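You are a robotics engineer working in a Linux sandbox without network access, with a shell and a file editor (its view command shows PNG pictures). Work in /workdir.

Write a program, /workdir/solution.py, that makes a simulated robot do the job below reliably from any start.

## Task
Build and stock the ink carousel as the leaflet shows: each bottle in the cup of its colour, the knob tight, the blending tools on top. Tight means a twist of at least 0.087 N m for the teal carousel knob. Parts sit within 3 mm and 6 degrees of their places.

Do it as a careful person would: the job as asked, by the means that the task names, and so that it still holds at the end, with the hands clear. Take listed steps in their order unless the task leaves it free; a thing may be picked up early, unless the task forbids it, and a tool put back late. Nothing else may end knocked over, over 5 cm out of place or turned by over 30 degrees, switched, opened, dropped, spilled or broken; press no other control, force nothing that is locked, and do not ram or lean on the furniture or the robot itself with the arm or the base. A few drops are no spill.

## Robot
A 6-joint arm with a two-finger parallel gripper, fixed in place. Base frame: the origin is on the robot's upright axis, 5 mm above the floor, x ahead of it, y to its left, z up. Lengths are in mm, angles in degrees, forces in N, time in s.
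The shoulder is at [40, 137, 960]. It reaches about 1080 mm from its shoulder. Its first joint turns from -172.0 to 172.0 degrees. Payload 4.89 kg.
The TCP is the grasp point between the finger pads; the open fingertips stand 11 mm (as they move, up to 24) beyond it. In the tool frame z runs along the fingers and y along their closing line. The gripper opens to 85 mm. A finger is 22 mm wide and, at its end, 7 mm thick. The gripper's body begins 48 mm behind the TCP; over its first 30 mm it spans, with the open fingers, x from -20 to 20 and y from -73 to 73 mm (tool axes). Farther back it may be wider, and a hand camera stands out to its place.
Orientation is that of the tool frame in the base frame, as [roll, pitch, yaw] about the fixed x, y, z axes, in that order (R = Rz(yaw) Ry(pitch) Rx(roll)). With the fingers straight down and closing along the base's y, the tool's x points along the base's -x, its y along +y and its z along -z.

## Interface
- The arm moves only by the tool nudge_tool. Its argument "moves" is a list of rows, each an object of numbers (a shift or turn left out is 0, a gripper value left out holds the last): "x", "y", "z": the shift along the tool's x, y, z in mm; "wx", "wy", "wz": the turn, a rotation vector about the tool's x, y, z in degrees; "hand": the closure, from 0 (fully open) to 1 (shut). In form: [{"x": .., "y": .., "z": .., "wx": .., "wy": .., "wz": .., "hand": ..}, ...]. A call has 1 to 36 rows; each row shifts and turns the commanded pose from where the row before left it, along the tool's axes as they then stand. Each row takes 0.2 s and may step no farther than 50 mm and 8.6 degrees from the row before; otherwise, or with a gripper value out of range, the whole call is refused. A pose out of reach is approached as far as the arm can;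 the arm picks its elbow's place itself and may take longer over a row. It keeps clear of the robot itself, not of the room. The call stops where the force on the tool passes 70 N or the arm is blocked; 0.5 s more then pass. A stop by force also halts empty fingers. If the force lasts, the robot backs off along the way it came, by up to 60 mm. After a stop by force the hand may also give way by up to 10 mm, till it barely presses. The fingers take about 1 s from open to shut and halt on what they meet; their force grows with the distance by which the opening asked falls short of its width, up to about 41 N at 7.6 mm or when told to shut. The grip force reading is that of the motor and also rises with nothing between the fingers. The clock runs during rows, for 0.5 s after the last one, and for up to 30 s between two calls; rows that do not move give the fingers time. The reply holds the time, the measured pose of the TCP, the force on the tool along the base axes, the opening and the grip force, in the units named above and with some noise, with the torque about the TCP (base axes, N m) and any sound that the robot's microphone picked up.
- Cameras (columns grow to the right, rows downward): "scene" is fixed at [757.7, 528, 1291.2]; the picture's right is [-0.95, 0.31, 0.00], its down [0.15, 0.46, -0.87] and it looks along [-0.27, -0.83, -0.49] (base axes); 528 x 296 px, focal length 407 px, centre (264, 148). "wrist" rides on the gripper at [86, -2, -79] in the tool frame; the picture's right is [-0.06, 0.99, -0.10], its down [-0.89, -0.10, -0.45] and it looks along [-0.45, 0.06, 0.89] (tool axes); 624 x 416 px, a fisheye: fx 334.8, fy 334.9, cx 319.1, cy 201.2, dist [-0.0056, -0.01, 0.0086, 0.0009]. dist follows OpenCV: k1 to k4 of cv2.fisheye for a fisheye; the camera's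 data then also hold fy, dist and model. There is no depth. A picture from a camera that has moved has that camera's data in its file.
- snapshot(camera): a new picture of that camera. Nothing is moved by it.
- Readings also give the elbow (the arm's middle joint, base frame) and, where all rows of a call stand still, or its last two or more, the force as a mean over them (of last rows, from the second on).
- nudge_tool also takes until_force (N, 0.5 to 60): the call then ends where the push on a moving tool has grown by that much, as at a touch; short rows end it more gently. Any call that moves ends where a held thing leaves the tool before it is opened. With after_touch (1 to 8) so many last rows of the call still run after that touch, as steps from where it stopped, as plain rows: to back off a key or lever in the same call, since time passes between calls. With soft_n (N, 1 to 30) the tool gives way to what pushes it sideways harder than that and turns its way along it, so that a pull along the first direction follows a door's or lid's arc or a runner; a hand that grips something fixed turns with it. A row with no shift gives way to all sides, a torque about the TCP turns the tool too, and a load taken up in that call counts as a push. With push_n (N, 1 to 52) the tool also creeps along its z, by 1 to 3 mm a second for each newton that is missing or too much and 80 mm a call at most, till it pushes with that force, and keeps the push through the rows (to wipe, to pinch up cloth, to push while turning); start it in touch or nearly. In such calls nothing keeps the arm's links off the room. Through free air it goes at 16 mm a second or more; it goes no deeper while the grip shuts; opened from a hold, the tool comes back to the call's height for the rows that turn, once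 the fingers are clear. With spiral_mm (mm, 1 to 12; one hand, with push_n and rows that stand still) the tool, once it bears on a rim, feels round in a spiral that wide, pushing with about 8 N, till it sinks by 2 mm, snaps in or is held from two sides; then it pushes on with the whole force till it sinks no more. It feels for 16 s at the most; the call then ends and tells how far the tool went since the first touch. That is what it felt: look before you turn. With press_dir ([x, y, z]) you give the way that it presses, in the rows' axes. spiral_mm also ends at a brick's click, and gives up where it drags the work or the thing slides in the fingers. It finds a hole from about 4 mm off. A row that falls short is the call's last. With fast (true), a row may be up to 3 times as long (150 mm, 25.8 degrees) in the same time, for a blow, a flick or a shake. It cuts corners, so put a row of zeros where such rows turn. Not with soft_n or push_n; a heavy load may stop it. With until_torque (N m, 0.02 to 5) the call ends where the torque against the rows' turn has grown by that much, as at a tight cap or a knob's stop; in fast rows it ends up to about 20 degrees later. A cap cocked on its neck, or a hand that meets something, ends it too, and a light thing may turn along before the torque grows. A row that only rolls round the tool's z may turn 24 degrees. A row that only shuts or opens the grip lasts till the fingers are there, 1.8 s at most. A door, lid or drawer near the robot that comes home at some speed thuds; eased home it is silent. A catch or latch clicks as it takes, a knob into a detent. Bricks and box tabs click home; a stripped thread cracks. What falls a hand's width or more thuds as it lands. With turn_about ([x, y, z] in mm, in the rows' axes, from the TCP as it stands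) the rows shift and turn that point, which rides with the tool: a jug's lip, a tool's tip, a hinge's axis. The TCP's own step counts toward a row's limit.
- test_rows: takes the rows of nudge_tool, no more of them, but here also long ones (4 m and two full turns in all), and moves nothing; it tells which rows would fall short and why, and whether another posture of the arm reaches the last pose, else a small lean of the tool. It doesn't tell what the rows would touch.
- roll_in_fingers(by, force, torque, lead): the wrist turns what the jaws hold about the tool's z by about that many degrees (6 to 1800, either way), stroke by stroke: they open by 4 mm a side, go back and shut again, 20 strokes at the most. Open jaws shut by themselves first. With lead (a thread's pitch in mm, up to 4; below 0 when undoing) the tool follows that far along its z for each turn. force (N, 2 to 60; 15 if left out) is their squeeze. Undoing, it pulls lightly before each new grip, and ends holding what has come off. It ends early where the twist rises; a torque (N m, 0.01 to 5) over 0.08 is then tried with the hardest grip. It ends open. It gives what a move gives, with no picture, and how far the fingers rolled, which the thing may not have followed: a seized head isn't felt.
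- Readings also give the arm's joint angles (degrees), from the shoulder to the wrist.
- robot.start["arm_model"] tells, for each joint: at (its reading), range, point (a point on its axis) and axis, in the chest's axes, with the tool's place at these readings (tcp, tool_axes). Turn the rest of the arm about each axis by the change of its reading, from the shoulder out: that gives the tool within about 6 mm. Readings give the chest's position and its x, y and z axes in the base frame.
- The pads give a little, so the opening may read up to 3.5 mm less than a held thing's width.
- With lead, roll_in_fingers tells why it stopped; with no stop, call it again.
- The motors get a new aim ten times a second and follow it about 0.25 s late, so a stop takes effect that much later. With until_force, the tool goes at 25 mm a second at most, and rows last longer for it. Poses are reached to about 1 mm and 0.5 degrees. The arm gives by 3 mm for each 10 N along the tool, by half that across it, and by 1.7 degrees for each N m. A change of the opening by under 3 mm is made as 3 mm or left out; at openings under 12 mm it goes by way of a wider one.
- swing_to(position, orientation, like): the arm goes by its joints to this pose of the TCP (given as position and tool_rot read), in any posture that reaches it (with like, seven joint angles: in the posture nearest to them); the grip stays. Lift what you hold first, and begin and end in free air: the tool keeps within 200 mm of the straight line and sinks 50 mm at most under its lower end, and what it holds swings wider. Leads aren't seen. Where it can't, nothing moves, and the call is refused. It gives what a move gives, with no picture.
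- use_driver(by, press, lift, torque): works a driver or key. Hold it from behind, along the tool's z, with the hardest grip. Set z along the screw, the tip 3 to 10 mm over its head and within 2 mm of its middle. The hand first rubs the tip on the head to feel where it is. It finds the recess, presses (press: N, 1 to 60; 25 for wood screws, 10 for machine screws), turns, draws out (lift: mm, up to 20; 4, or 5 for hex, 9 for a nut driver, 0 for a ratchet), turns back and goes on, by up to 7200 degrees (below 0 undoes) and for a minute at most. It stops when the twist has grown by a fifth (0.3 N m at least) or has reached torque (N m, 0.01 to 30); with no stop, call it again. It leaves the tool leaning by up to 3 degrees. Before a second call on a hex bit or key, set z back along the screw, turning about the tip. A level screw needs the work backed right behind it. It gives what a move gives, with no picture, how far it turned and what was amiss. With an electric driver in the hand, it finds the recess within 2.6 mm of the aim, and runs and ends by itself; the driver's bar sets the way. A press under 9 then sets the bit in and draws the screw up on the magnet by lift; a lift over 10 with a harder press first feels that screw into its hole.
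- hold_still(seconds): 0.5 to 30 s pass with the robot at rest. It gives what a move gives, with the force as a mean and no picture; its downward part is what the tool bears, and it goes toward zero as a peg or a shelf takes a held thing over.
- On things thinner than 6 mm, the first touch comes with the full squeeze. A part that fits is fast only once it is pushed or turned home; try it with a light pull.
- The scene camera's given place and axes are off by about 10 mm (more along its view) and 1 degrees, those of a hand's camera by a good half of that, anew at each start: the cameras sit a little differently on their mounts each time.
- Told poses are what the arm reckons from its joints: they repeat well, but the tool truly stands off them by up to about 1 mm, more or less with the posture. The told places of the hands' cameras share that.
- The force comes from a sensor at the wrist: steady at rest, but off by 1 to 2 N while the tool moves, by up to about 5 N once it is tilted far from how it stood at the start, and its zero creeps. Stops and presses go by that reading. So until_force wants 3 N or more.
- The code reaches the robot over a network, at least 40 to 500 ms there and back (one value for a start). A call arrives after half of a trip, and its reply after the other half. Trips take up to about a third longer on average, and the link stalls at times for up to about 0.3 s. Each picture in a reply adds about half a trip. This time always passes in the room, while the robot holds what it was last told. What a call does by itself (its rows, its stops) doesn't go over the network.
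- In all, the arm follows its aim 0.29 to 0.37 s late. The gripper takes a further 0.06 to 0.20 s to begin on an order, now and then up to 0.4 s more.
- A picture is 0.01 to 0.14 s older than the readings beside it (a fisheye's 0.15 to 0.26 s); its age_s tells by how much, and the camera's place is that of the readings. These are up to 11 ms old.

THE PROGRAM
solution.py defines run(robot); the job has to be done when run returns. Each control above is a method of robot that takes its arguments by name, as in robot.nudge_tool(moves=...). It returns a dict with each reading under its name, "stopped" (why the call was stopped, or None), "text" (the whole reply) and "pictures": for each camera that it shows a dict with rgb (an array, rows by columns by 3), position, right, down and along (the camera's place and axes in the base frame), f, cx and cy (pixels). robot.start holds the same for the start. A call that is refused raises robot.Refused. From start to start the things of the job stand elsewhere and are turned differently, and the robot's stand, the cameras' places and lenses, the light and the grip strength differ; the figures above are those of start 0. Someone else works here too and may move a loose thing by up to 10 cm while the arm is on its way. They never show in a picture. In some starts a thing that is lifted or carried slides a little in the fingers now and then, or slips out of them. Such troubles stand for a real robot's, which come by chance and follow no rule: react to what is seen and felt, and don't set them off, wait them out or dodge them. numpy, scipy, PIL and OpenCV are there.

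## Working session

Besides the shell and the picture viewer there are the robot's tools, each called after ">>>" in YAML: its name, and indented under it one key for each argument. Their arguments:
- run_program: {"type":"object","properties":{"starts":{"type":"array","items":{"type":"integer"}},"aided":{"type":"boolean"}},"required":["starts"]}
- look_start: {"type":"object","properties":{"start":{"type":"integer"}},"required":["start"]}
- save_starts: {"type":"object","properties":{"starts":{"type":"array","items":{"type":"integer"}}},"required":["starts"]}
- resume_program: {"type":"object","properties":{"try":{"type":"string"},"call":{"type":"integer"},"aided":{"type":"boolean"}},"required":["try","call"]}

Start 0 reads:
clock: 0.0
position: [522.3, 202.9, 1005.8]
tool_rot: [-180.0, 0.0, 179.9]
force: [0.0, 0.0, 0.0]
torque: [0.0, 0.0, 0.0]
grip_width: 85.2
grasp_force: 0.1
joint angles: [8.3, 2.6, 0.0, 107.8, 110.4, 90.0, 8.4]
elbow: [78.3, 10.1, 1385.0]
chest position: [-0.1, -0.1, 959.9]
chest axes: [[1.0, -0.0004, 0.0], [0.0004, 1.0, 0.0], [0.0, 0.0, 1.0]]
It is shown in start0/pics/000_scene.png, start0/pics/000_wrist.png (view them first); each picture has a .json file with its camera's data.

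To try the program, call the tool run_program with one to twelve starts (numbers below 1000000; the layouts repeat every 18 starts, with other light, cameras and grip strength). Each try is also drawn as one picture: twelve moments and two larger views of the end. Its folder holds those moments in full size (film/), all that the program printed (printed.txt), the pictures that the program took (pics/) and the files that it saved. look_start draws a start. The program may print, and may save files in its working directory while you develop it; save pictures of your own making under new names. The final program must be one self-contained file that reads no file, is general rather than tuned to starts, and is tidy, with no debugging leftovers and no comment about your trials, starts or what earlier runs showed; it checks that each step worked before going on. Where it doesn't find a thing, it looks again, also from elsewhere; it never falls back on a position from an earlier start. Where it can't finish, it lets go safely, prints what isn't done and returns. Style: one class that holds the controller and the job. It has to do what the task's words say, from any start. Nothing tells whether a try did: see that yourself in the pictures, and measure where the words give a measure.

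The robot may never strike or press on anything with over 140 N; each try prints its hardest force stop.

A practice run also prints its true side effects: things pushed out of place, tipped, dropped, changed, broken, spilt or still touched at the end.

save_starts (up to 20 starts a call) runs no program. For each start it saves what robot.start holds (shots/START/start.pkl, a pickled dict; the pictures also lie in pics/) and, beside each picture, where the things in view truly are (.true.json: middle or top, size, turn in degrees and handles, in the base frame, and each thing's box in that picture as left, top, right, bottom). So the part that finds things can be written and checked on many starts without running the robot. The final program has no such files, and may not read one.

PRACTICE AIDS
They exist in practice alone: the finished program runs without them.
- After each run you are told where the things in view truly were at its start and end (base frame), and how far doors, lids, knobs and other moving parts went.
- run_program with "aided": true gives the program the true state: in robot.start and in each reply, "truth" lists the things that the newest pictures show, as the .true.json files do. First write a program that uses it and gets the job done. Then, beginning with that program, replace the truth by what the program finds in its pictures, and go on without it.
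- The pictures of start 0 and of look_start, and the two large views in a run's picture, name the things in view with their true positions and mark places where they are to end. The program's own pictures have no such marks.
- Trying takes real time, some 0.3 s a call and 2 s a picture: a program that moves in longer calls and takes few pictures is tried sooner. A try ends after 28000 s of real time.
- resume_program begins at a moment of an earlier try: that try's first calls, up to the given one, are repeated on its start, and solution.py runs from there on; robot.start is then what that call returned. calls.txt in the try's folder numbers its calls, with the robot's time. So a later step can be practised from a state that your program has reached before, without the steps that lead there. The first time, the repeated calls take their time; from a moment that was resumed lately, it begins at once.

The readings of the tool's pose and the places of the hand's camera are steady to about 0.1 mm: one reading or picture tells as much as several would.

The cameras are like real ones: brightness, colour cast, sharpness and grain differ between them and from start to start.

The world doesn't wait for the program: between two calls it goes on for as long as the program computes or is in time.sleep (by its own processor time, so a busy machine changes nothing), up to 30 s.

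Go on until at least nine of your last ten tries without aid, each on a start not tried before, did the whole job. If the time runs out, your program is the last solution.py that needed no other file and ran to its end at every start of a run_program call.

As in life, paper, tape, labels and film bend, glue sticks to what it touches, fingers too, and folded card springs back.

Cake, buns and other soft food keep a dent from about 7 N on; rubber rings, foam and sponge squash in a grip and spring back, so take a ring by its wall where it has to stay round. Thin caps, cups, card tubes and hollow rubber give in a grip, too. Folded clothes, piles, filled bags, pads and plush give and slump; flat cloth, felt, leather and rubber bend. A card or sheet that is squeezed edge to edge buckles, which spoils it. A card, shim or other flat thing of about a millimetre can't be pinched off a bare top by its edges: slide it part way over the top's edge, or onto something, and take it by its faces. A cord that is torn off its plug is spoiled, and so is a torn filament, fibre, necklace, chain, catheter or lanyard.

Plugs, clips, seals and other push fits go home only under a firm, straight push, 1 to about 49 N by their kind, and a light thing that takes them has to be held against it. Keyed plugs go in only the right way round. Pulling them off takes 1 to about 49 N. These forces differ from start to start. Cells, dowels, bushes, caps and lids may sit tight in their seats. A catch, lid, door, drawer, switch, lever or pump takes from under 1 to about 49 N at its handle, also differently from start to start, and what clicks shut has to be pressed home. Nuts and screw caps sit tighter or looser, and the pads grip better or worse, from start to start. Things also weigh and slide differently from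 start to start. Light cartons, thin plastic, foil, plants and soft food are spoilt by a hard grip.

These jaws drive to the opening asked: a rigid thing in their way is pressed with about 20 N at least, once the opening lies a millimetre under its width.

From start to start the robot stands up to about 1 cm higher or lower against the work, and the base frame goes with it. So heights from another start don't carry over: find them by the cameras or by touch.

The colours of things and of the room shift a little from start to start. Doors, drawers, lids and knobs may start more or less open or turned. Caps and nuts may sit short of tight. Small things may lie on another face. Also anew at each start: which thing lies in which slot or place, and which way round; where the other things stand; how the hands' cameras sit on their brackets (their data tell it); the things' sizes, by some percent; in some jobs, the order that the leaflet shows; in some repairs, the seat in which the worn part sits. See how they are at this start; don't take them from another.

```bash
cd /workdir; ls -laR . | head -50; cat start0/pics/*.json; nproc; free -g; python3 -c "import cv2, scipy, numpy; print(cv2.__version__, scipy.__version__, numpy.__version__)"
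```

```text
.:
total 16
drwxr-xr-x  4 agent agent 4096 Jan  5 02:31 .
drwxr-xr-x 22 root  root  4096 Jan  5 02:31 ..
drwxr-xr-x  2 agent agent 4096 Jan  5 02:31 pics
drwxr-xr-x  3 agent agent 4096 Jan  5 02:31 start0

./pics:
total 8
drwxr-xr-x 2 agent agent 4096 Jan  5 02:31 .
drwxr-xr-x 4 agent agent 4096 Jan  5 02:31 ..

./start0:
total 12
drwxr-xr-x 3 agent agent 4096 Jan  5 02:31 .
drwxr-xr-x 4 agent agent 4096 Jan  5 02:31 ..
drwxr-xr-x 2 agent agent 4096 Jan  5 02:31 pics

./start0/pics:
total 704
drwxr-xr-x 2 agent agent   4096 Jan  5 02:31 .
drwxr-xr-x 3 agent agent   4096 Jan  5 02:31 ..
-rw-r--r-- 1 agent agent    195 Jan  1  1970 000_scene.json
-rw-r--r-- 1 agent agent 287877 Jan  1  1970 000_scene.png
-rw-r--r-- 1 agent agent    269 Jan  1  1970 000_wrist.json
-rw-r--r-- 1 agent agent 411053 Jan  1  1970 000_wrist.png
{"position": [757.7, 528.0, 1291.2], "right": [-0.951, 0.3093, 0.0], "down": [0.1508, 0.4634, -0.8732], "along": [-0.2701, -0.8304, -0.4873], "f": 406.6, "cx": 264.0, "cy": 148.0, "age_s": 0.111}{"position": [436.3, 200.5, 1085.3], "right": [0.0649, 0.9932, 0.0965], "down": [0.8893, -0.1014, 0.446], "along": [0.4527, 0.0569, -0.8898], "f": 334.8, "cx": 319.1, "cy": 201.2, "fy": 334.9, "dist": [-0.0056, -0.01, 0.0086, 0.0009], "model": "fisheye", "age_s": 0.25}2
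               total        used        free      shared  buff/cache   available
Mem:               3           0           3           0           0           3
Swap:              0           0           0
4.12.0 1.16.1 2.3.5
```

View /workdir/start0/pics/000_scene.png

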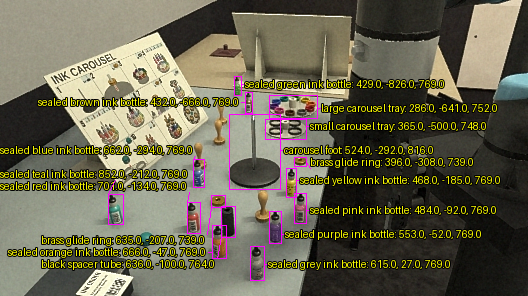

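View /workdir/start0/pics/000_wrist.png

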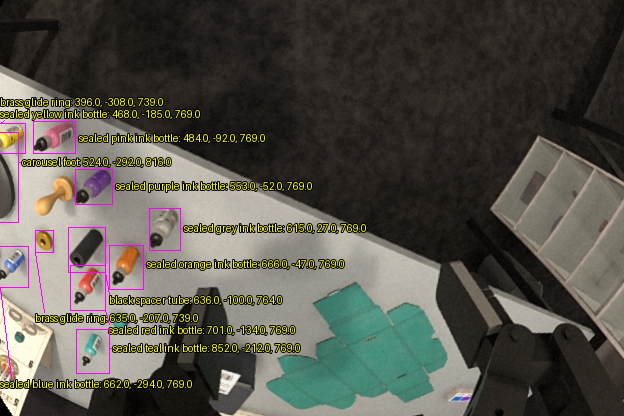

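>>> save_starts:
  starts: [0,1,2,3,4,5,6,7,8,9,10,11,12,13,14,15,16,17]

```text
shots/0: start.pkl, pics/000_scene.true.json, pics/000_wrist.true.json
shots/1: start.pkl, pics/000_scene.true.json, pics/000_wrist.true.json
shots/2: start.pkl, pics/000_scene.true.json, pics/000_wrist.true.json
shots/3: start.pkl, pics/000_scene.true.json, pics/000_wrist.true.json
shots/4: start.pkl, pics/000_scene.true.json, pics/000_wrist.true.json
shots/5: start.pkl, pics/000_scene.true.json, pics/000_wrist.true.json
shots/6: start.pkl, pics/000_scene.true.json, pics/000_wrist.true.json
shots/7: start.pkl, pics/000_scene.true.json, pics/000_wrist.true.json
shots/8: start.pkl, pics/000_scene.true.json, pics/000_wrist.true.json
shots/9: start.pkl, pics/000_scene.true.json, pics/000_wrist.true.json
shots/10: start.pkl, pics/000_scene.true.json, pics/000_wrist.true.json
shots/11: start.pkl, pics/000_scene.true.json, pics/000_wrist.true.json
shots/12: start.pkl, pics/000_scene.true.json, pics/000_wrist.true.json
shots/13: start.pkl, pics/000_scene.true.json, pics/000_wrist.true.json
shots/14: start.pkl, pics/000_scene.true.json, pics/000_wrist.true.json
shots/15: start.pkl, pics/000_scene.true.json, pics/000_wrist.true.json
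shots/16: start.pkl, pics/000_scene.true.json, pics/000_wrist.true.json
shots/17: start.pkl, pics/000_scene.true.json, pics/000_wrist.true.json
```

>>> look_start:
  start: 1

```text
clock: 0.0
position: [633.2, -3.2, 1065.8]
tool_rot: [-180.0, 0.0, 180.0]
force: [0.0, 0.0, 0.0]
torque: [0.0, 0.0, 0.0]
grip_width: 85.2
grasp_force: 0.0
joint angles: [-13.9, 9.7, 0.0, 90.7, 100.5, 90.0, -13.9]
elbow: [131.0, -10.1, 1379.1]
chest position: [-0.0, -0.1, 959.8]
chest axes: [[1.0, -0.0001, 0.0], [0.0001, 1.0, 0.0], [0.0, 0.0, 1.0]]
pictures: runs/002_start1/pics/000_scene.png, runs/002_start1/pics/000_wrist.png
```

```bash
cd /workdir; ls -R shots/0 runs; cat shots/0/pics/000_scene.true.json; echo; cat shots/0/pics/000_wrist.true.json; python3 -c "
import pickle
s=pickle.load(open('shots/0/start.pkl','rb'))
for k,v in s.items():
    if k=='pictures':
        for c,p in v.items(): print(c,{a:(b if a!='rgb' else b.shape) for a,b in p.items()})
    else: print(k,v)
"
```

```text
runs:
002_start1

runs/002_start1:
pics

runs/002_start1/pics:
000_scene.json
000_scene.png
000_wrist.json
000_wrist.png

shots/0:
pics
start.pkl

shots/0/pics:
000_scene.json
000_scene.png
000_scene.true.json
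000_wrist.json
000_wrist.png
000_wrist.true.json
{"time_s": 0.0, "things": [{"name": "carousel foot", "centre": [524.0, -292.0, 816.0], "size": [128.0, 128.0, 162.0], "yaw": 66.0, "tilt": 0, "foot_top_z": [735.0, 897.0], "box": [229, 114, 280, 189]}, {"name": "large carousel tray", "centre": [286.0, -641.0, 752.0], "size": [160.0, 160.0, 34.0], "yaw": -137.0, "tilt": 0, "foot_top_z": [735.0, 769.0], "box": [269, 95, 317, 118]}, {"name": "black spacer tube", "centre": [636.0, -100.0, 764.0], "size": [25.0, 25.0, 59.0], "yaw": -161.0, "tilt": 0, "foot_top_z": [735.0, 793.0], "box": [221, 206, 235, 237]}, {"name": "small carousel tray", "centre": [365.0, -500.0, 748.0], "size": [125.0, 125.0, 26.0], "yaw": -110.0, "tilt": 0, "foot_top_z": [735.0, 761.0], "box": [265, 119, 306, 139]}, {"name": "brass glide ring", "centre": [635.0, -207.0, 739.0], "size": [32.0, 32.0, 8.0], "yaw": -93.0, "tilt": 0, "foot_top_z": [735.0, 743.0], "box": [211, 195, 225, 207]}, {"name": "brass glide ring", "centre": [396.0, -308.0, 739.0], "size": [32.0, 32.0, 8.0], "yaw": -24.0, "tilt": 0, "foot_top_z": [735.0, 743.0], "box": [294, 157, 306, 166]}, {"name": "sealed red ink bottle", "centre": [701.0, -134.0, 769.0], "size": [24.0, 24.0, 68.0], "yaw": 41.0, "tilt": 0, "foot_top_z": [735.0, 803.0], "box": [187, 202, 200, 233]}, {"name": "sealed orange ink bottle", "centre": [666.0, -47.0, 769.0], "size": [24.0, 24.0, 68.0], "yaw": 0.0, "tilt": 0, "foot_top_z": [735.0, 803.0], "box": [212, 225, 226, 258]}, {"name": "sealed yellow ink bottle", "centre": [468.0, -185.0, 769.0], "size": [24.0, 24.0, 68.0], "yaw": 106.0, "tilt": 0, "foot_top_z": [735.0, 803.0], "box": [286, 168, 296, 197]}, {"name": "sealed green ink bottle", "centre": [429.0, -826.0, 769.0], "size": [24.0, 24.0, 68.0], "yaw": -140.0, "tilt":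 0, "foot_top_z": [735.0, 803.0], "box": [234, 76, 241, 95]}, {"name": "sealed teal ink bottle", "centre": [852.0, -212.0, 769.0], "size": [24.0, 24.0, 68.0], "yaw": 62.0, "tilt": 0, "foot_top_z": [735.0, 803.0], "box": [108, 194, 123, 224]}, {"name": "sealed blue ink bottle", "centre": [662.0, -294.0, 769.0], "size": [24.0, 24.0, 68.0], "yaw": 109.0, "tilt": 0, "foot_top_z": [735.0, 803.0], "box": [193, 159, 204, 187]}, {"name": "sealed purple ink bottle", "centre": [553.0, -52.0, 769.0], "size": [24.0, 24.0, 68.0], "yaw": -92.0, "tilt": 0, "foot_top_z": [735.0, 803.0], "box": [269, 211, 281, 243]}, {"name": "sealed pink ink bottle", "centre": [484.0, -92.0, 769.0], "size": [24.0, 24.0, 68.0], "yaw": 34.0, "tilt": 0, "foot_top_z": [735.0, 803.0], "box": [294, 193, 306, 223]}, {"name": "sealed brown ink bottle", "centre": [432.0, -666.0, 769.0], "size": [24.0, 24.0, 68.0], "yaw": 32.0, "tilt": 0, "foot_top_z": [735.0, 803.0], "box": [245, 92, 252, 113]}, {"name": "sealed grey ink bottle", "centre": [615.0, 27.0, 769.0], "size": [24.0, 24.0, 68.0], "yaw": 164.0, "tilt": 0, "foot_top_z": [735.0, 803.0], "box": [250, 246, 264, 280]}]}
{"time_s": 0.0, "things": [{"name": "carousel foot", "centre": [524.0, -292.0, 816.0], "size": [128.0, 128.0, 162.0], "yaw": 66.0, "tilt": 0, "foot_top_z": [735.0, 897.0], "box": [-59, 132, 18, 222]}, {"name": "large carousel tray", "centre": [286.0, -641.0, 752.0], "size": [160.0, 160.0, 34.0], "yaw": -137.0, "tilt": 0, "foot_top_z": [735.0, 769.0]}, {"name": "black spacer tube", "centre": [636.0, -100.0, 764.0], "size": [25.0, 25.0, 59.0], "yaw": -161.0, "tilt": 0, "foot_top_z": [735.0, 793.0], "box": [68, 227, 105, 272]}, {"name": "small carousel tray", "centre": [365.0, -500.0, 748.0], "size": [125.0, 125.0, 26.0], "yaw": -110.0, "tilt": 0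, "foot_top_z": [735.0, 761.0]}, {"name": "brass glide ring", "centre": [635.0, -207.0, 739.0], "size": [32.0, 32.0, 8.0], "yaw": -93.0, "tilt": 0, "foot_top_z": [735.0, 743.0], "box": [35, 230, 53, 252]}, {"name": "brass glide ring", "centre": [396.0, -308.0, 739.0], "size": [32.0, 32.0, 8.0], "yaw": -24.0, "tilt": 0, "foot_top_z": [735.0, 743.0], "box": [-50, 89, -30, 118]}, {"name": "sealed red ink bottle", "centre": [701.0, -134.0, 769.0], "size": [24.0, 24.0, 68.0], "yaw": 41.0, "tilt": 0, "foot_top_z": [735.0, 803.0], "box": [70, 265, 105, 310]}, {"name": "sealed orange ink bottle", "centre": [666.0, -47.0, 769.0], "size": [24.0, 24.0, 68.0], "yaw": 0.0, "tilt": 0, "foot_top_z": [735.0, 803.0], "box": [109, 245, 143, 289]}, {"name": "sealed yellow ink bottle", "centre": [468.0, -185.0, 769.0], "size": [24.0, 24.0, 68.0], "yaw": 106.0, "tilt": 0, "foot_top_z": [735.0, 803.0], "box": [-16, 123, 25, 153]}, {"name": "sealed green ink bottle", "centre": [429.0, -826.0, 769.0], "size": [24.0, 24.0, 68.0], "yaw": -140.0, "tilt": 0, "foot_top_z": [735.0, 803.0]}, {"name": "sealed teal ink bottle", "centre": [852.0, -212.0, 769.0], "size": [24.0, 24.0, 68.0], "yaw": 62.0, "tilt": 0, "foot_top_z": [735.0, 803.0], "box": [76, 329, 109, 373]}, {"name": "sealed blue ink bottle", "centre": [662.0, -294.0, 769.0], "size": [24.0, 24.0, 68.0], "yaw": 109.0, "tilt": 0, "foot_top_z": [735.0, 803.0], "box": [-6, 246, 28, 287]}, {"name": "sealed purple ink bottle", "centre": [553.0, -52.0, 769.0], "size": [24.0, 24.0, 68.0], "yaw": -92.0, "tilt": 0, "foot_top_z": [735.0, 803.0], "box": [75, 169, 112, 204]}, {"name": "sealed pink ink bottle", "centre": [484.0, -92.0, 769.0], "size": [24.0, 24.0, 68.0], "yaw": 34.0, "tilt": 0, "foot_top_z": [735.0, 803.0], "box": [33, 121, 75, 153]}, {"name":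 "sealed brown ink bottle", "centre": [432.0, -666.0, 769.0], "size": [24.0, 24.0, 68.0], "yaw": 32.0, "tilt": 0, "foot_top_z": [735.0, 803.0]}, {"name": "sealed grey ink bottle", "centre": [615.0, 27.0, 769.0], "size": [24.0, 24.0, 68.0], "yaw": 164.0, "tilt": 0, "foot_top_z": [735.0, 803.0], "box": [149, 208, 180, 250]}]}stopped None
text clock: 0.0
position: [522.3, 202.9, 1005.8]
tool_rot: [-180.0, 0.0, 179.9]
force: [0.0, 0.0, 0.0]
torque: [0.0, 0.0, 0.0]
grip_width: 85.2
grasp_force: 0.1
joint angles: [8.3, 2.6, 0.0, 107.8, 110.4, 90.0, 8.4]
elbow: [78.3, 10.1, 1385.0]
chest position: [-0.1, -0.1, 959.9]
chest axes: [[1.0, -0.0004, 0.0], [0.0004, 1.0, 0.0], [0.0, 0.0, 1.0]]
clock 0.0
position [522.3, 202.9, 1005.8]
tool_rot [-180.0, 0.0, 179.9]
force [0.0, 0.0, 0.0]
torque [0.0, 0.0, 0.0]
grip_width 85.2
grasp_force 0.1
joint angles [8.3, 2.6, 0.0, 107.8, 110.4, 90.0, 8.4]
elbow [78.3, 10.1, 1385.0]
chest position [-0.1, -0.1, 959.9]
chest axes [[1.0, -0.0004, 0.0], [0.0004, 1.0, 0.0], [0.0, 0.0, 1.0]]
scene {'position': array([ 757.7,  528. , 1291.2]), 'right': array([-0.951 ,  0.3093,  0.    ]), 'down': array([ 0.1508,  0.4634, -0.8732]), 'along': array([-0.2701, -0.8304, -0.4873]), 'f': 406.6, 'cx': 264.0, 'cy': 148.0, 'age_s': 0.111, 'rgb': (296, 528, 3)}
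wrist {'position': array([ 436.3,  200.5, 1085.3]), 'right': array([0.0649, 0.9932, 0.0965]), 'down': array([ 0.8893, -0.1014,  0.446 ]), 'along': array([ 0.4527,  0.0569, -0.8898]), 'f': 334.8, 'cx': 319.1, 'cy': 201.2, 'fy': 334.9, 'dist': array([-0.0056, -0.01  ,  0.0086,  0.0009]), 'model': 'fisheye', 'age_s': 0.25, 'rgb': (416, 624, 3)}
arm_model {'at': [8.33, 2.62, 0.0, 107.79, 110.43, 90.0, 8.36], 'range': [[-170.0, 170.0], [-95.0, 112.0], [0.0, 0.0], [2.0, 164.0], [-66.0, 273.0], [-170.0, 170.0], [-175.0, 175.0]], 'point': [[60.0, 0.0, 0.0], [40.0, 136.5, 0.0], [40.0, 136.5, 0.0], [78.2, 9.7, 424.6], [441.7, 63.0, 287.9], [423.3, 188.6, 287.9], [522.3, 203.1, 187.9]], 'axis': [[0.0, 0.0, 1.0], [-0.1449, 0.9894, 0.0], [0.0, 0.0, 0.0], [-0.1449, 0.9894, 0.0], [0.1449, -0.9894, 0.0], [-0.9894, -0.1449, -0.0004], [0.0004, 0.0001, -1.0]], 'slides': [False, False, False, False, False, False, False], 'tcp': [522.4, 203.1, 45.9], 'tool_axes': [[-1.0, 0.0005, -0.0004], [0.0005, 1.0, 0.0001], [0.0004, 0.0001, -1.0]]}
```

View /workdir/runs/002_start1/pics/000_scene.png

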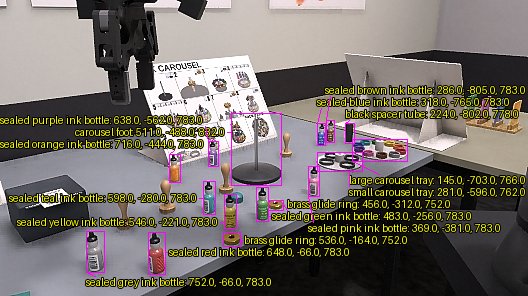

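View /workdir/runs/002_start1/pics/000_wrist.png

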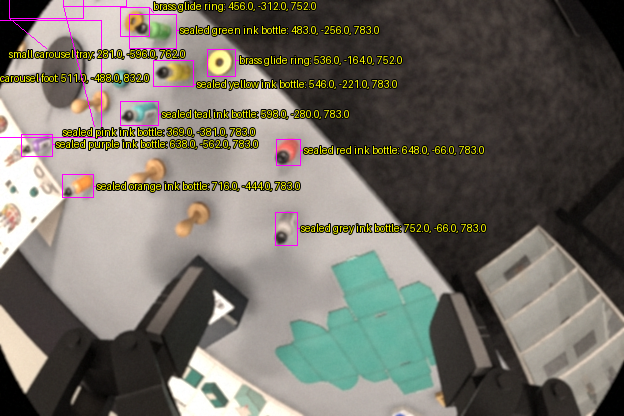

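```bash
cd /workdir; mkdir -p v; python3 -c "
import cv2, numpy as np, json
ims=[cv2.imread(f'shots/{i}/pics/000_scene.png') for i in range(18)]
for k in range(2):
    rows=[np.hstack(ims[k*9+r*3:k*9+r*3+3]) for r in range(3)]
    cv2.imwrite(f'v/scenes{k}.png',np.vstack(rows))
cv2.imwrite('v/s0.png',cv2.resize(ims[0],None,fx=3,fy=3,interpolation=cv2.INTER_CUBIC))
for i in range(18):
    d=json.load(open(f'shots/{i}/pics/000_scene.true.json'))
    c=json.load(open(f'shots/{i}/pics/000_scene.json'))
    print(i,c['position'],c['along'],c['f'])
    print('   ', '; '.join(f\"{t['name'].replace('sealed ','').replace(' ink bottle','')} {t['centre'][0]:.0f},{t['centre'][1]:.0f}\" for t in d['things']))
    print('   ', [ (t['size'],t['foot_top_z']) for t in d['things'][:7]], set(t['tilt'] for t in d['things']))
"
```

```text
0 [757.7, 528.0, 1291.2] [-0.2701, -0.8304, -0.4873] 406.6
    carousel foot 524,-292; large carousel tray 286,-641; black spacer tube 636,-100; small carousel tray 365,-500; brass glide ring 635,-207; brass glide ring 396,-308; red 701,-134; orange 666,-47; yellow 468,-185; green 429,-826; teal 852,-212; blue 662,-294; purple 553,-52; pink 484,-92; brown 432,-666; grey 615,27
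    [([128.0, 128.0, 162.0], [735.0, 897.0]), ([160.0, 160.0, 34.0], [735.0, 769.0]), ([25.0, 25.0, 59.0], [735.0, 793.0]), ([125.0, 125.0, 26.0], [735.0, 761.0]), ([32.0, 32.0, 8.0], [735.0, 743.0]), ([32.0, 32.0, 8.0], [735.0, 743.0]), ([24.0, 24.0, 68.0], [735.0, 803.0])] {0}
1 [438.4, 527.0, 1169.9] [0.0663, -0.9472, -0.3137] 406.6
    carousel foot 511,-488; large carousel tray 145,-703; black spacer tube 224,-802; small carousel tray 281,-596; brass glide ring 536,-164; brass glide ring 456,-312; red 648,-66; orange 716,-444; yellow 546,-221; green 483,-256; teal 598,-280; blue 318,-765; purple 638,-562; pink 369,-381; brown 286,-805; grey 752,-66
    [([132.0, 132.0, 167.0], [748.0, 915.0]), ([165.0, 165.0, 35.0], [748.0, 783.0]), ([25.0, 25.0, 60.0], [748.0, 808.0]), ([128.0, 128.0, 27.0], [748.0, 775.0]), ([33.0, 33.0, 9.0], [748.0, 757.0]), ([33.0, 33.0, 9.0], [748.0, 757.0]), ([24.0, 24.0, 70.0], [748.0, 818.0])] {0}
2 [509.5, 346.7, 1182.5] [-0.1488, -0.9289, -0.339] 406.6
    carousel foot 353,-559; large carousel tray -10,-736; black spacer tube 451,-683; small carousel tray 156,-701; brass glide ring 390,-402; brass glide ring 499,-457; red 441,-342; orange 166,-507; yellow 147,-867; green 672,-281; teal 605,-500; blue 664,-466; purple 635,-640; pink 475,-529; brown 351,-771; grey -11,-879
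    [([129.0, 129.0, 163.0], [744.0, 907.0]), ([161.0, 161.0, 34.0], [744.0, 778.0]), ([25.0, 25.0, 59.0], [744.0, 803.0]), ([125.0, 125.0, 27.0], [744.0, 771.0]), ([32.0, 32.0, 9.0], [744.0, 753.0]), ([32.0, 32.0, 9.0], [744.0, 753.0]), ([24.0, 24.0, 68.0], [744.0, 813.0])] {0}
3 [358.0, 307.6, 1167.2] [-0.1433, -0.9369, -0.3188] 406.6
    carousel foot 209,-607; large carousel tray -16,-639; black spacer tube 392,-680; small carousel tray -165,-736; brass glide ring 342,-345; brass glide ring 561,-494; red 365,-593; orange 37,-787; yellow 69,-952; green 274,-695; teal 250,-742; blue 484,-312; purple 104,-477; pink 146,-780; brown 373,-409; grey 193,-408
    [([131.0, 131.0, 166.0], [748.0, 914.0]), ([164.0, 164.0, 35.0], [748.0, 782.0]), ([25.0, 25.0, 60.0], [748.0, 807.0]), ([127.0, 127.0, 27.0], [748.0, 775.0]), ([33.0, 33.0, 9.0], [748.0, 756.0]), ([33.0, 33.0, 9.0], [748.0, 756.0]), ([24.0, 24.0, 70.0], [748.0, 817.0])] {0}
4 [419.1, 503.5, 1161.4] [0.1362, -0.9261, -0.3519] 406.6
    carousel foot 563,-390; large carousel tray 388,-548; black spacer tube 515,-678; small carousel tray 198,-672; brass glide ring 688,-179; brass glide ring 470,-315; red 340,-677; orange 569,-172; yellow 606,-590; green 659,-230; teal 751,-103; blue 434,-679; purple 695,-381; pink 665,-311; brown 398,-864; grey 529,-626
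    [([135.0, 135.0, 171.0], [748.0, 918.0]), ([169.0, 169.0, 36.0], [748.0, 783.0]), ([26.0, 26.0, 61.0], [748.0, 809.0]), ([131.0, 131.0, 28.0], [748.0, 776.0]), ([34.0, 34.0, 9.0], [748.0, 757.0]), ([34.0, 34.0, 9.0], [748.0, 757.0]), ([25.0, 25.0, 72.0], [748.0, 819.0])] {0}
5 [556.9, 416.7, 1279.3] [-0.0555, -0.8952, -0.4422] 406.6
    carousel foot 503,-434; large carousel tray 127,-687; black spacer tube 383,-327; small carousel tray 280,-633; brass glide ring 795,-244; brass glide ring 353,-387; red 169,-849; orange 485,-289; yellow 724,-425; green 456,-651; teal 638,-553; blue 598,-406; purple 590,-319; pink 685,-289; brown 728,-308; grey 450,-706
    [([133.0, 133.0, 168.0], [741.0, 909.0]), ([166.0, 166.0, 35.0], [741.0, 776.0]), ([25.0, 25.0, 61.0], [741.0, 802.0]), ([129.0, 129.0, 27.0], [741.0, 769.0]), ([33.0, 33.0, 9.0], [741.0, 750.0]), ([33.0, 33.0, 9.0], [741.0, 750.0]), ([24.0, 24.0, 71.0], [741.0, 812.0])] {0}
6 [647.0, 448.3, 1247.4] [-0.1373, -0.8787, -0.4572] 374.8
    carousel foot 555,-466; large carousel tray 352,-565; black spacer tube 386,-391; small carousel tray 286,-755; brass glide ring 650,-523; brass glide ring 574,-200; red 642,-158; orange 600,-360; yellow 495,-698; green 844,-317; teal 665,-344; blue 903,-370; purple 454,-348; pink 456,-711; brown 408,-882; grey 609,-566
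    [([132.0, 132.0, 167.0], [734.0, 901.0]), ([165.0, 165.0, 35.0], [734.0, 769.0]), ([25.0, 25.0, 60.0], [734.0, 794.0]), ([128.0, 128.0, 27.0], [734.0, 761.0]), ([33.0, 33.0, 9.0], [734.0, 743.0]), ([33.0, 33.0, 9.0], [734.0, 743.0]), ([24.0, 24.0, 70.0], [734.0, 804.0])] {0}
7 [917.8, 152.8, 1302.5] [-0.5326, -0.6733, -0.5128] 351.6
    carousel foot 375,-582; large carousel tray 11,-774; black spacer tube 414,-673; small carousel tray 162,-625; brass glide ring 584,-439; brass glide ring 281,-436; red 187,-928; orange 643,-567; yellow 611,-602; green 580,-313; teal 469,-459; blue 790,-317; purple 571,-365; pink 313,-512; brown 360,-717; grey 687,-500
    [([132.0, 132.0, 166.0], [747.0, 913.0]), ([164.0, 164.0, 35.0], [747.0, 782.0]), ([25.0, 25.0, 60.0], [747.0, 807.0]), ([128.0, 128.0, 27.0], [747.0, 774.0]), ([33.0, 33.0, 9.0], [747.0, 755.0]), ([33.0, 33.0, 9.0], [747.0, 755.0]), ([24.0, 24.0, 70.0], [747.0, 817.0])] {0}
8 [-453.4, -560.0, 1216.3] [0.9109, 0.1857, -0.3684] 389.9
    carousel foot 636,-437; large carousel tray 343,-672; black spacer tube 404,-784; small carousel tray 481,-574; brass glide ring 789,-39; brass glide ring 913,-163; red 749,-283; orange 639,-60; yellow 599,-78; green 902,-223; teal 570,-690; blue 825,-377; purple 685,15; pink 772,-324; brown 527,-895; grey 679,-176
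    [([135.0, 135.0, 171.0], [733.0, 904.0]), ([169.0, 169.0, 36.0], [733.0, 769.0]), ([26.0, 26.0, 62.0], [733.0, 795.0]), ([131.0, 131.0, 28.0], [733.0, 761.0]), ([34.0, 34.0, 9.0], [734.0, 742.0]), ([34.0, 34.0, 9.0], [734.0, 742.0]), ([25.0, 25.0, 72.0], [733.0, 805.0])] {0}
9 [871.4, 186.9, 1063.1] [-0.5801, -0.7763, -0.2466] 398.1
    carousel foot 355,-672; large carousel tray 174,-743; black spacer tube 247,-842; small carousel tray 37,-863; brass glide ring 584,-255; brass glide ring 558,-440; red 372,-902; orange 103,-982; yellow 177,-910; green 292,-802; teal 565,-384; blue 371,-798; purple 206,-979; pink 668,-543; brown 719,-430; grey 571,-509
    [([130.0, 130.0, 165.0], [746.0, 911.0]), ([163.0, 163.0, 35.0], [746.0, 780.0]), ([25.0, 25.0, 59.0], [746.0, 805.0]), ([127.0, 127.0, 27.0], [746.0, 772.0]), ([33.0, 33.0, 9.0], [746.0, 754.0]), ([33.0, 33.0, 9.0], [746.0, 754.0]), ([24.0, 24.0, 69.0], [746.0, 815.0])] {0}
10 [503.7, 299.4, 1188.6] [-0.1025, -0.9138, -0.393] 391.1
    carousel foot 376,-564; large carousel tray 182,-666; black spacer tube 335,-926; small carousel tray 3,-778; brass glide ring 704,-409; brass glide ring 285,-478; red 515,-514; orange 584,-366; yellow 447,-661; green 253,-913; teal 239,-514; blue 317,-402; purple 135,-988; pink 566,-215; brown 493,-552; grey 283,-776
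    [([142.0, 142.0, 179.0], [734.0, 913.0]), ([177.0, 177.0, 37.0], [734.0, 772.0]), ([27.0, 27.0, 65.0], [734.0, 799.0]), ([137.0, 137.0, 29.0], [734.0, 763.0]), ([35.0, 35.0, 9.0], [734.0, 744.0]), ([35.0, 35.0, 9.0], [734.0, 744.0]), ([26.0, 26.0, 75.0], [734.0, 809.0])] {0}
11 [-738.4, -716.3, 1257.1] [0.9325, 0.2069, -0.2962] 406.6
    carousel foot 582,-430; large carousel tray 338,-753; black spacer tube 457,-432; small carousel tray 453,-624; brass glide ring 675,-164; brass glide ring 900,-272; red 604,-672; orange 754,-439; yellow 658,-612; green 642,-268; teal 690,-112; blue 535,-179; purple 523,-325; pink 585,-849; brown 808,-232; grey 526,-827
    [([132.0, 132.0, 168.0], [743.0, 911.0]), ([165.0, 165.0, 35.0], [743.0, 778.0]), ([25.0, 25.0, 60.0], [743.0, 803.0]), ([129.0, 129.0, 27.0], [743.0, 770.0]), ([33.0, 33.0, 9.0], [743.0, 752.0]), ([33.0, 33.0, 9.0], [743.0, 752.0]), ([24.0, 24.0, 70.0], [743.0, 813.0])] {0}
12 [-516.3, -315.1, 1221.0] [0.8354, -0.3523, -0.4219] 391.1
    carousel foot 350,-654; large carousel tray -25,-755; black spacer tube 707,-478; small carousel tray 175,-719; brass glide ring 495,-561; brass glide ring 376,-456; red 400,-527; orange 618,-522; yellow 586,-563; green 142,-888; teal 24,-912; blue 382,-786; purple 213,-1009; pink 698,-307; brown 638,-399; grey 573,-684
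    [([127.0, 127.0, 161.0], [731.0, 892.0]), ([159.0, 159.0, 34.0], [731.0, 764.0]), ([24.0, 24.0, 58.0], [731.0, 789.0]), ([123.0, 123.0, 26.0], [731.0, 757.0]), ([32.0, 32.0, 8.0], [731.0, 739.0]), ([32.0, 32.0, 8.0], [731.0, 739.0]), ([23.0, 23.0, 68.0], [731.0, 798.0])] {0}
13 [693.7, 163.6, 1231.4] [-0.2587, -0.8601, -0.4397] 378.5
    carousel foot 433,-639; large carousel tray 255,-697; black spacer tube 186,-974; small carousel tray 53,-828; brass glide ring 599,-477; brass glide ring 645,-653; red 714,-604; orange 298,-905; yellow 329,-509; green 493,-541; teal 86,-956; blue 274,-860; purple 487,-460; pink 787,-660; brown 395,-481; grey 642,-575
    [([133.0, 133.0, 169.0], [745.0, 914.0]), ([167.0, 167.0, 35.0], [745.0, 780.0]), ([25.0, 25.0, 61.0], [745.0, 806.0]), ([129.0, 129.0, 27.0], [745.0, 772.0]), ([33.0, 33.0, 9.0], [745.0, 754.0]), ([33.0, 33.0, 9.0], [745.0, 754.0]), ([24.0, 24.0, 71.0], [745.0, 816.0])] {0}
14 [990.0, 1.4, 1251.1] [-0.7023, -0.5211, -0.4851] 331.0
    carousel foot 208,-508; large carousel tray 78,-691; black spacer tube 34,-950; small carousel tray -92,-819; brass glide ring 686,-347; brass glide ring 696,-593; red 573,-465; orange 473,-369; yellow 676,-670; green 128,-821; teal 529,-407; blue 341,-615; purple 500,-316; pink 294,-798; brown 433,-688; grey 308,-410
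    [([132.0, 132.0, 168.0], [740.0, 908.0]), ([166.0, 166.0, 35.0], [740.0, 775.0]), ([25.0, 25.0, 60.0], [740.0, 801.0]), ([129.0, 129.0, 27.0], [740.0, 768.0]), ([33.0, 33.0, 9.0], [740.0, 749.0]), ([33.0, 33.0, 9.0], [740.0, 749.0]), ([24.0, 24.0, 70.0], [740.0, 811.0])] {0}
15 [976.2, 167.6, 1322.3] [-0.4611, -0.6989, -0.5468] 341.7
    carousel foot 442,-547; large carousel tray 110,-772; black spacer tube 455,-408; small carousel tray 275,-722; brass glide ring 836,-281; brass glide ring 628,-394; red 626,-664; orange 562,-618; yellow 716,-577; green 758,-511; teal 731,-354; blue 289,-894; purple 596,-488; pink 536,-724; brown 507,-636; grey 652,-588
    [([141.0, 141.0, 179.0], [741.0, 920.0]), ([177.0, 177.0, 37.0], [741.0, 779.0]), ([27.0, 27.0, 64.0], [741.0, 806.0]), ([137.0, 137.0, 29.0], [741.0, 770.0]), ([35.0, 35.0, 9.0], [741.0, 751.0]), ([35.0, 35.0, 9.0], [741.0, 751.0]), ([26.0, 26.0, 75.0], [741.0, 816.0])] {0}
16 [295.2, 633.0, 1133.6] [0.3799, -0.8632, -0.3326] 406.6
    carousel foot 648,-204; large carousel tray 550,-423; black spacer tube 500,-259; small carousel tray 505,-633; brass glide ring 775,1; brass glide ring 637,121; red 577,47; orange 528,1; yellow 627,-33; green 709,-412; teal 709,229; blue 655,-603; purple 741,-609; pink 699,158; brown 798,-240; grey 678,-532
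    [([145.0, 145.0, 184.0], [730.0, 914.0]), ([182.0, 182.0, 39.0], [730.0, 769.0]), ([28.0, 28.0, 66.0], [730.0, 797.0]), ([141.0, 141.0, 30.0], [730.0, 760.0]), ([36.0, 36.0, 10.0], [730.0, 740.0]), ([36.0, 36.0, 10.0], [730.0, 740.0]), ([27.0, 27.0, 77.0], [730.0, 808.0])] {0}
17 [799.0, 580.6, 1231.5] [-0.3236, -0.8934, -0.3116] 406.6
    carousel foot 387,-557; large carousel tray 170,-689; black spacer tube 278,-891; small carousel tray -9,-789; brass glide ring 618,-487; brass glide ring 600,-225; red 97,-873; orange 368,-789; yellow 751,-546; green 589,-442; teal 528,-645; blue 368,-413; purple 61,-966; pink 448,-672; brown 476,-437; grey 580,-606
    [([140.0, 140.0, 177.0], [747.0, 924.0]), ([175.0, 175.0, 37.0], [747.0, 784.0]), ([27.0, 27.0, 64.0], [747.0, 811.0]), ([136.0, 136.0, 29.0], [747.0, 776.0]), ([35.0, 35.0, 9.0], [747.0, 756.0]), ([35.0, 35.0, 9.0], [747.0, 756.0]), ([26.0, 26.0, 74.0], [747.0, 822.0])] {0}
```

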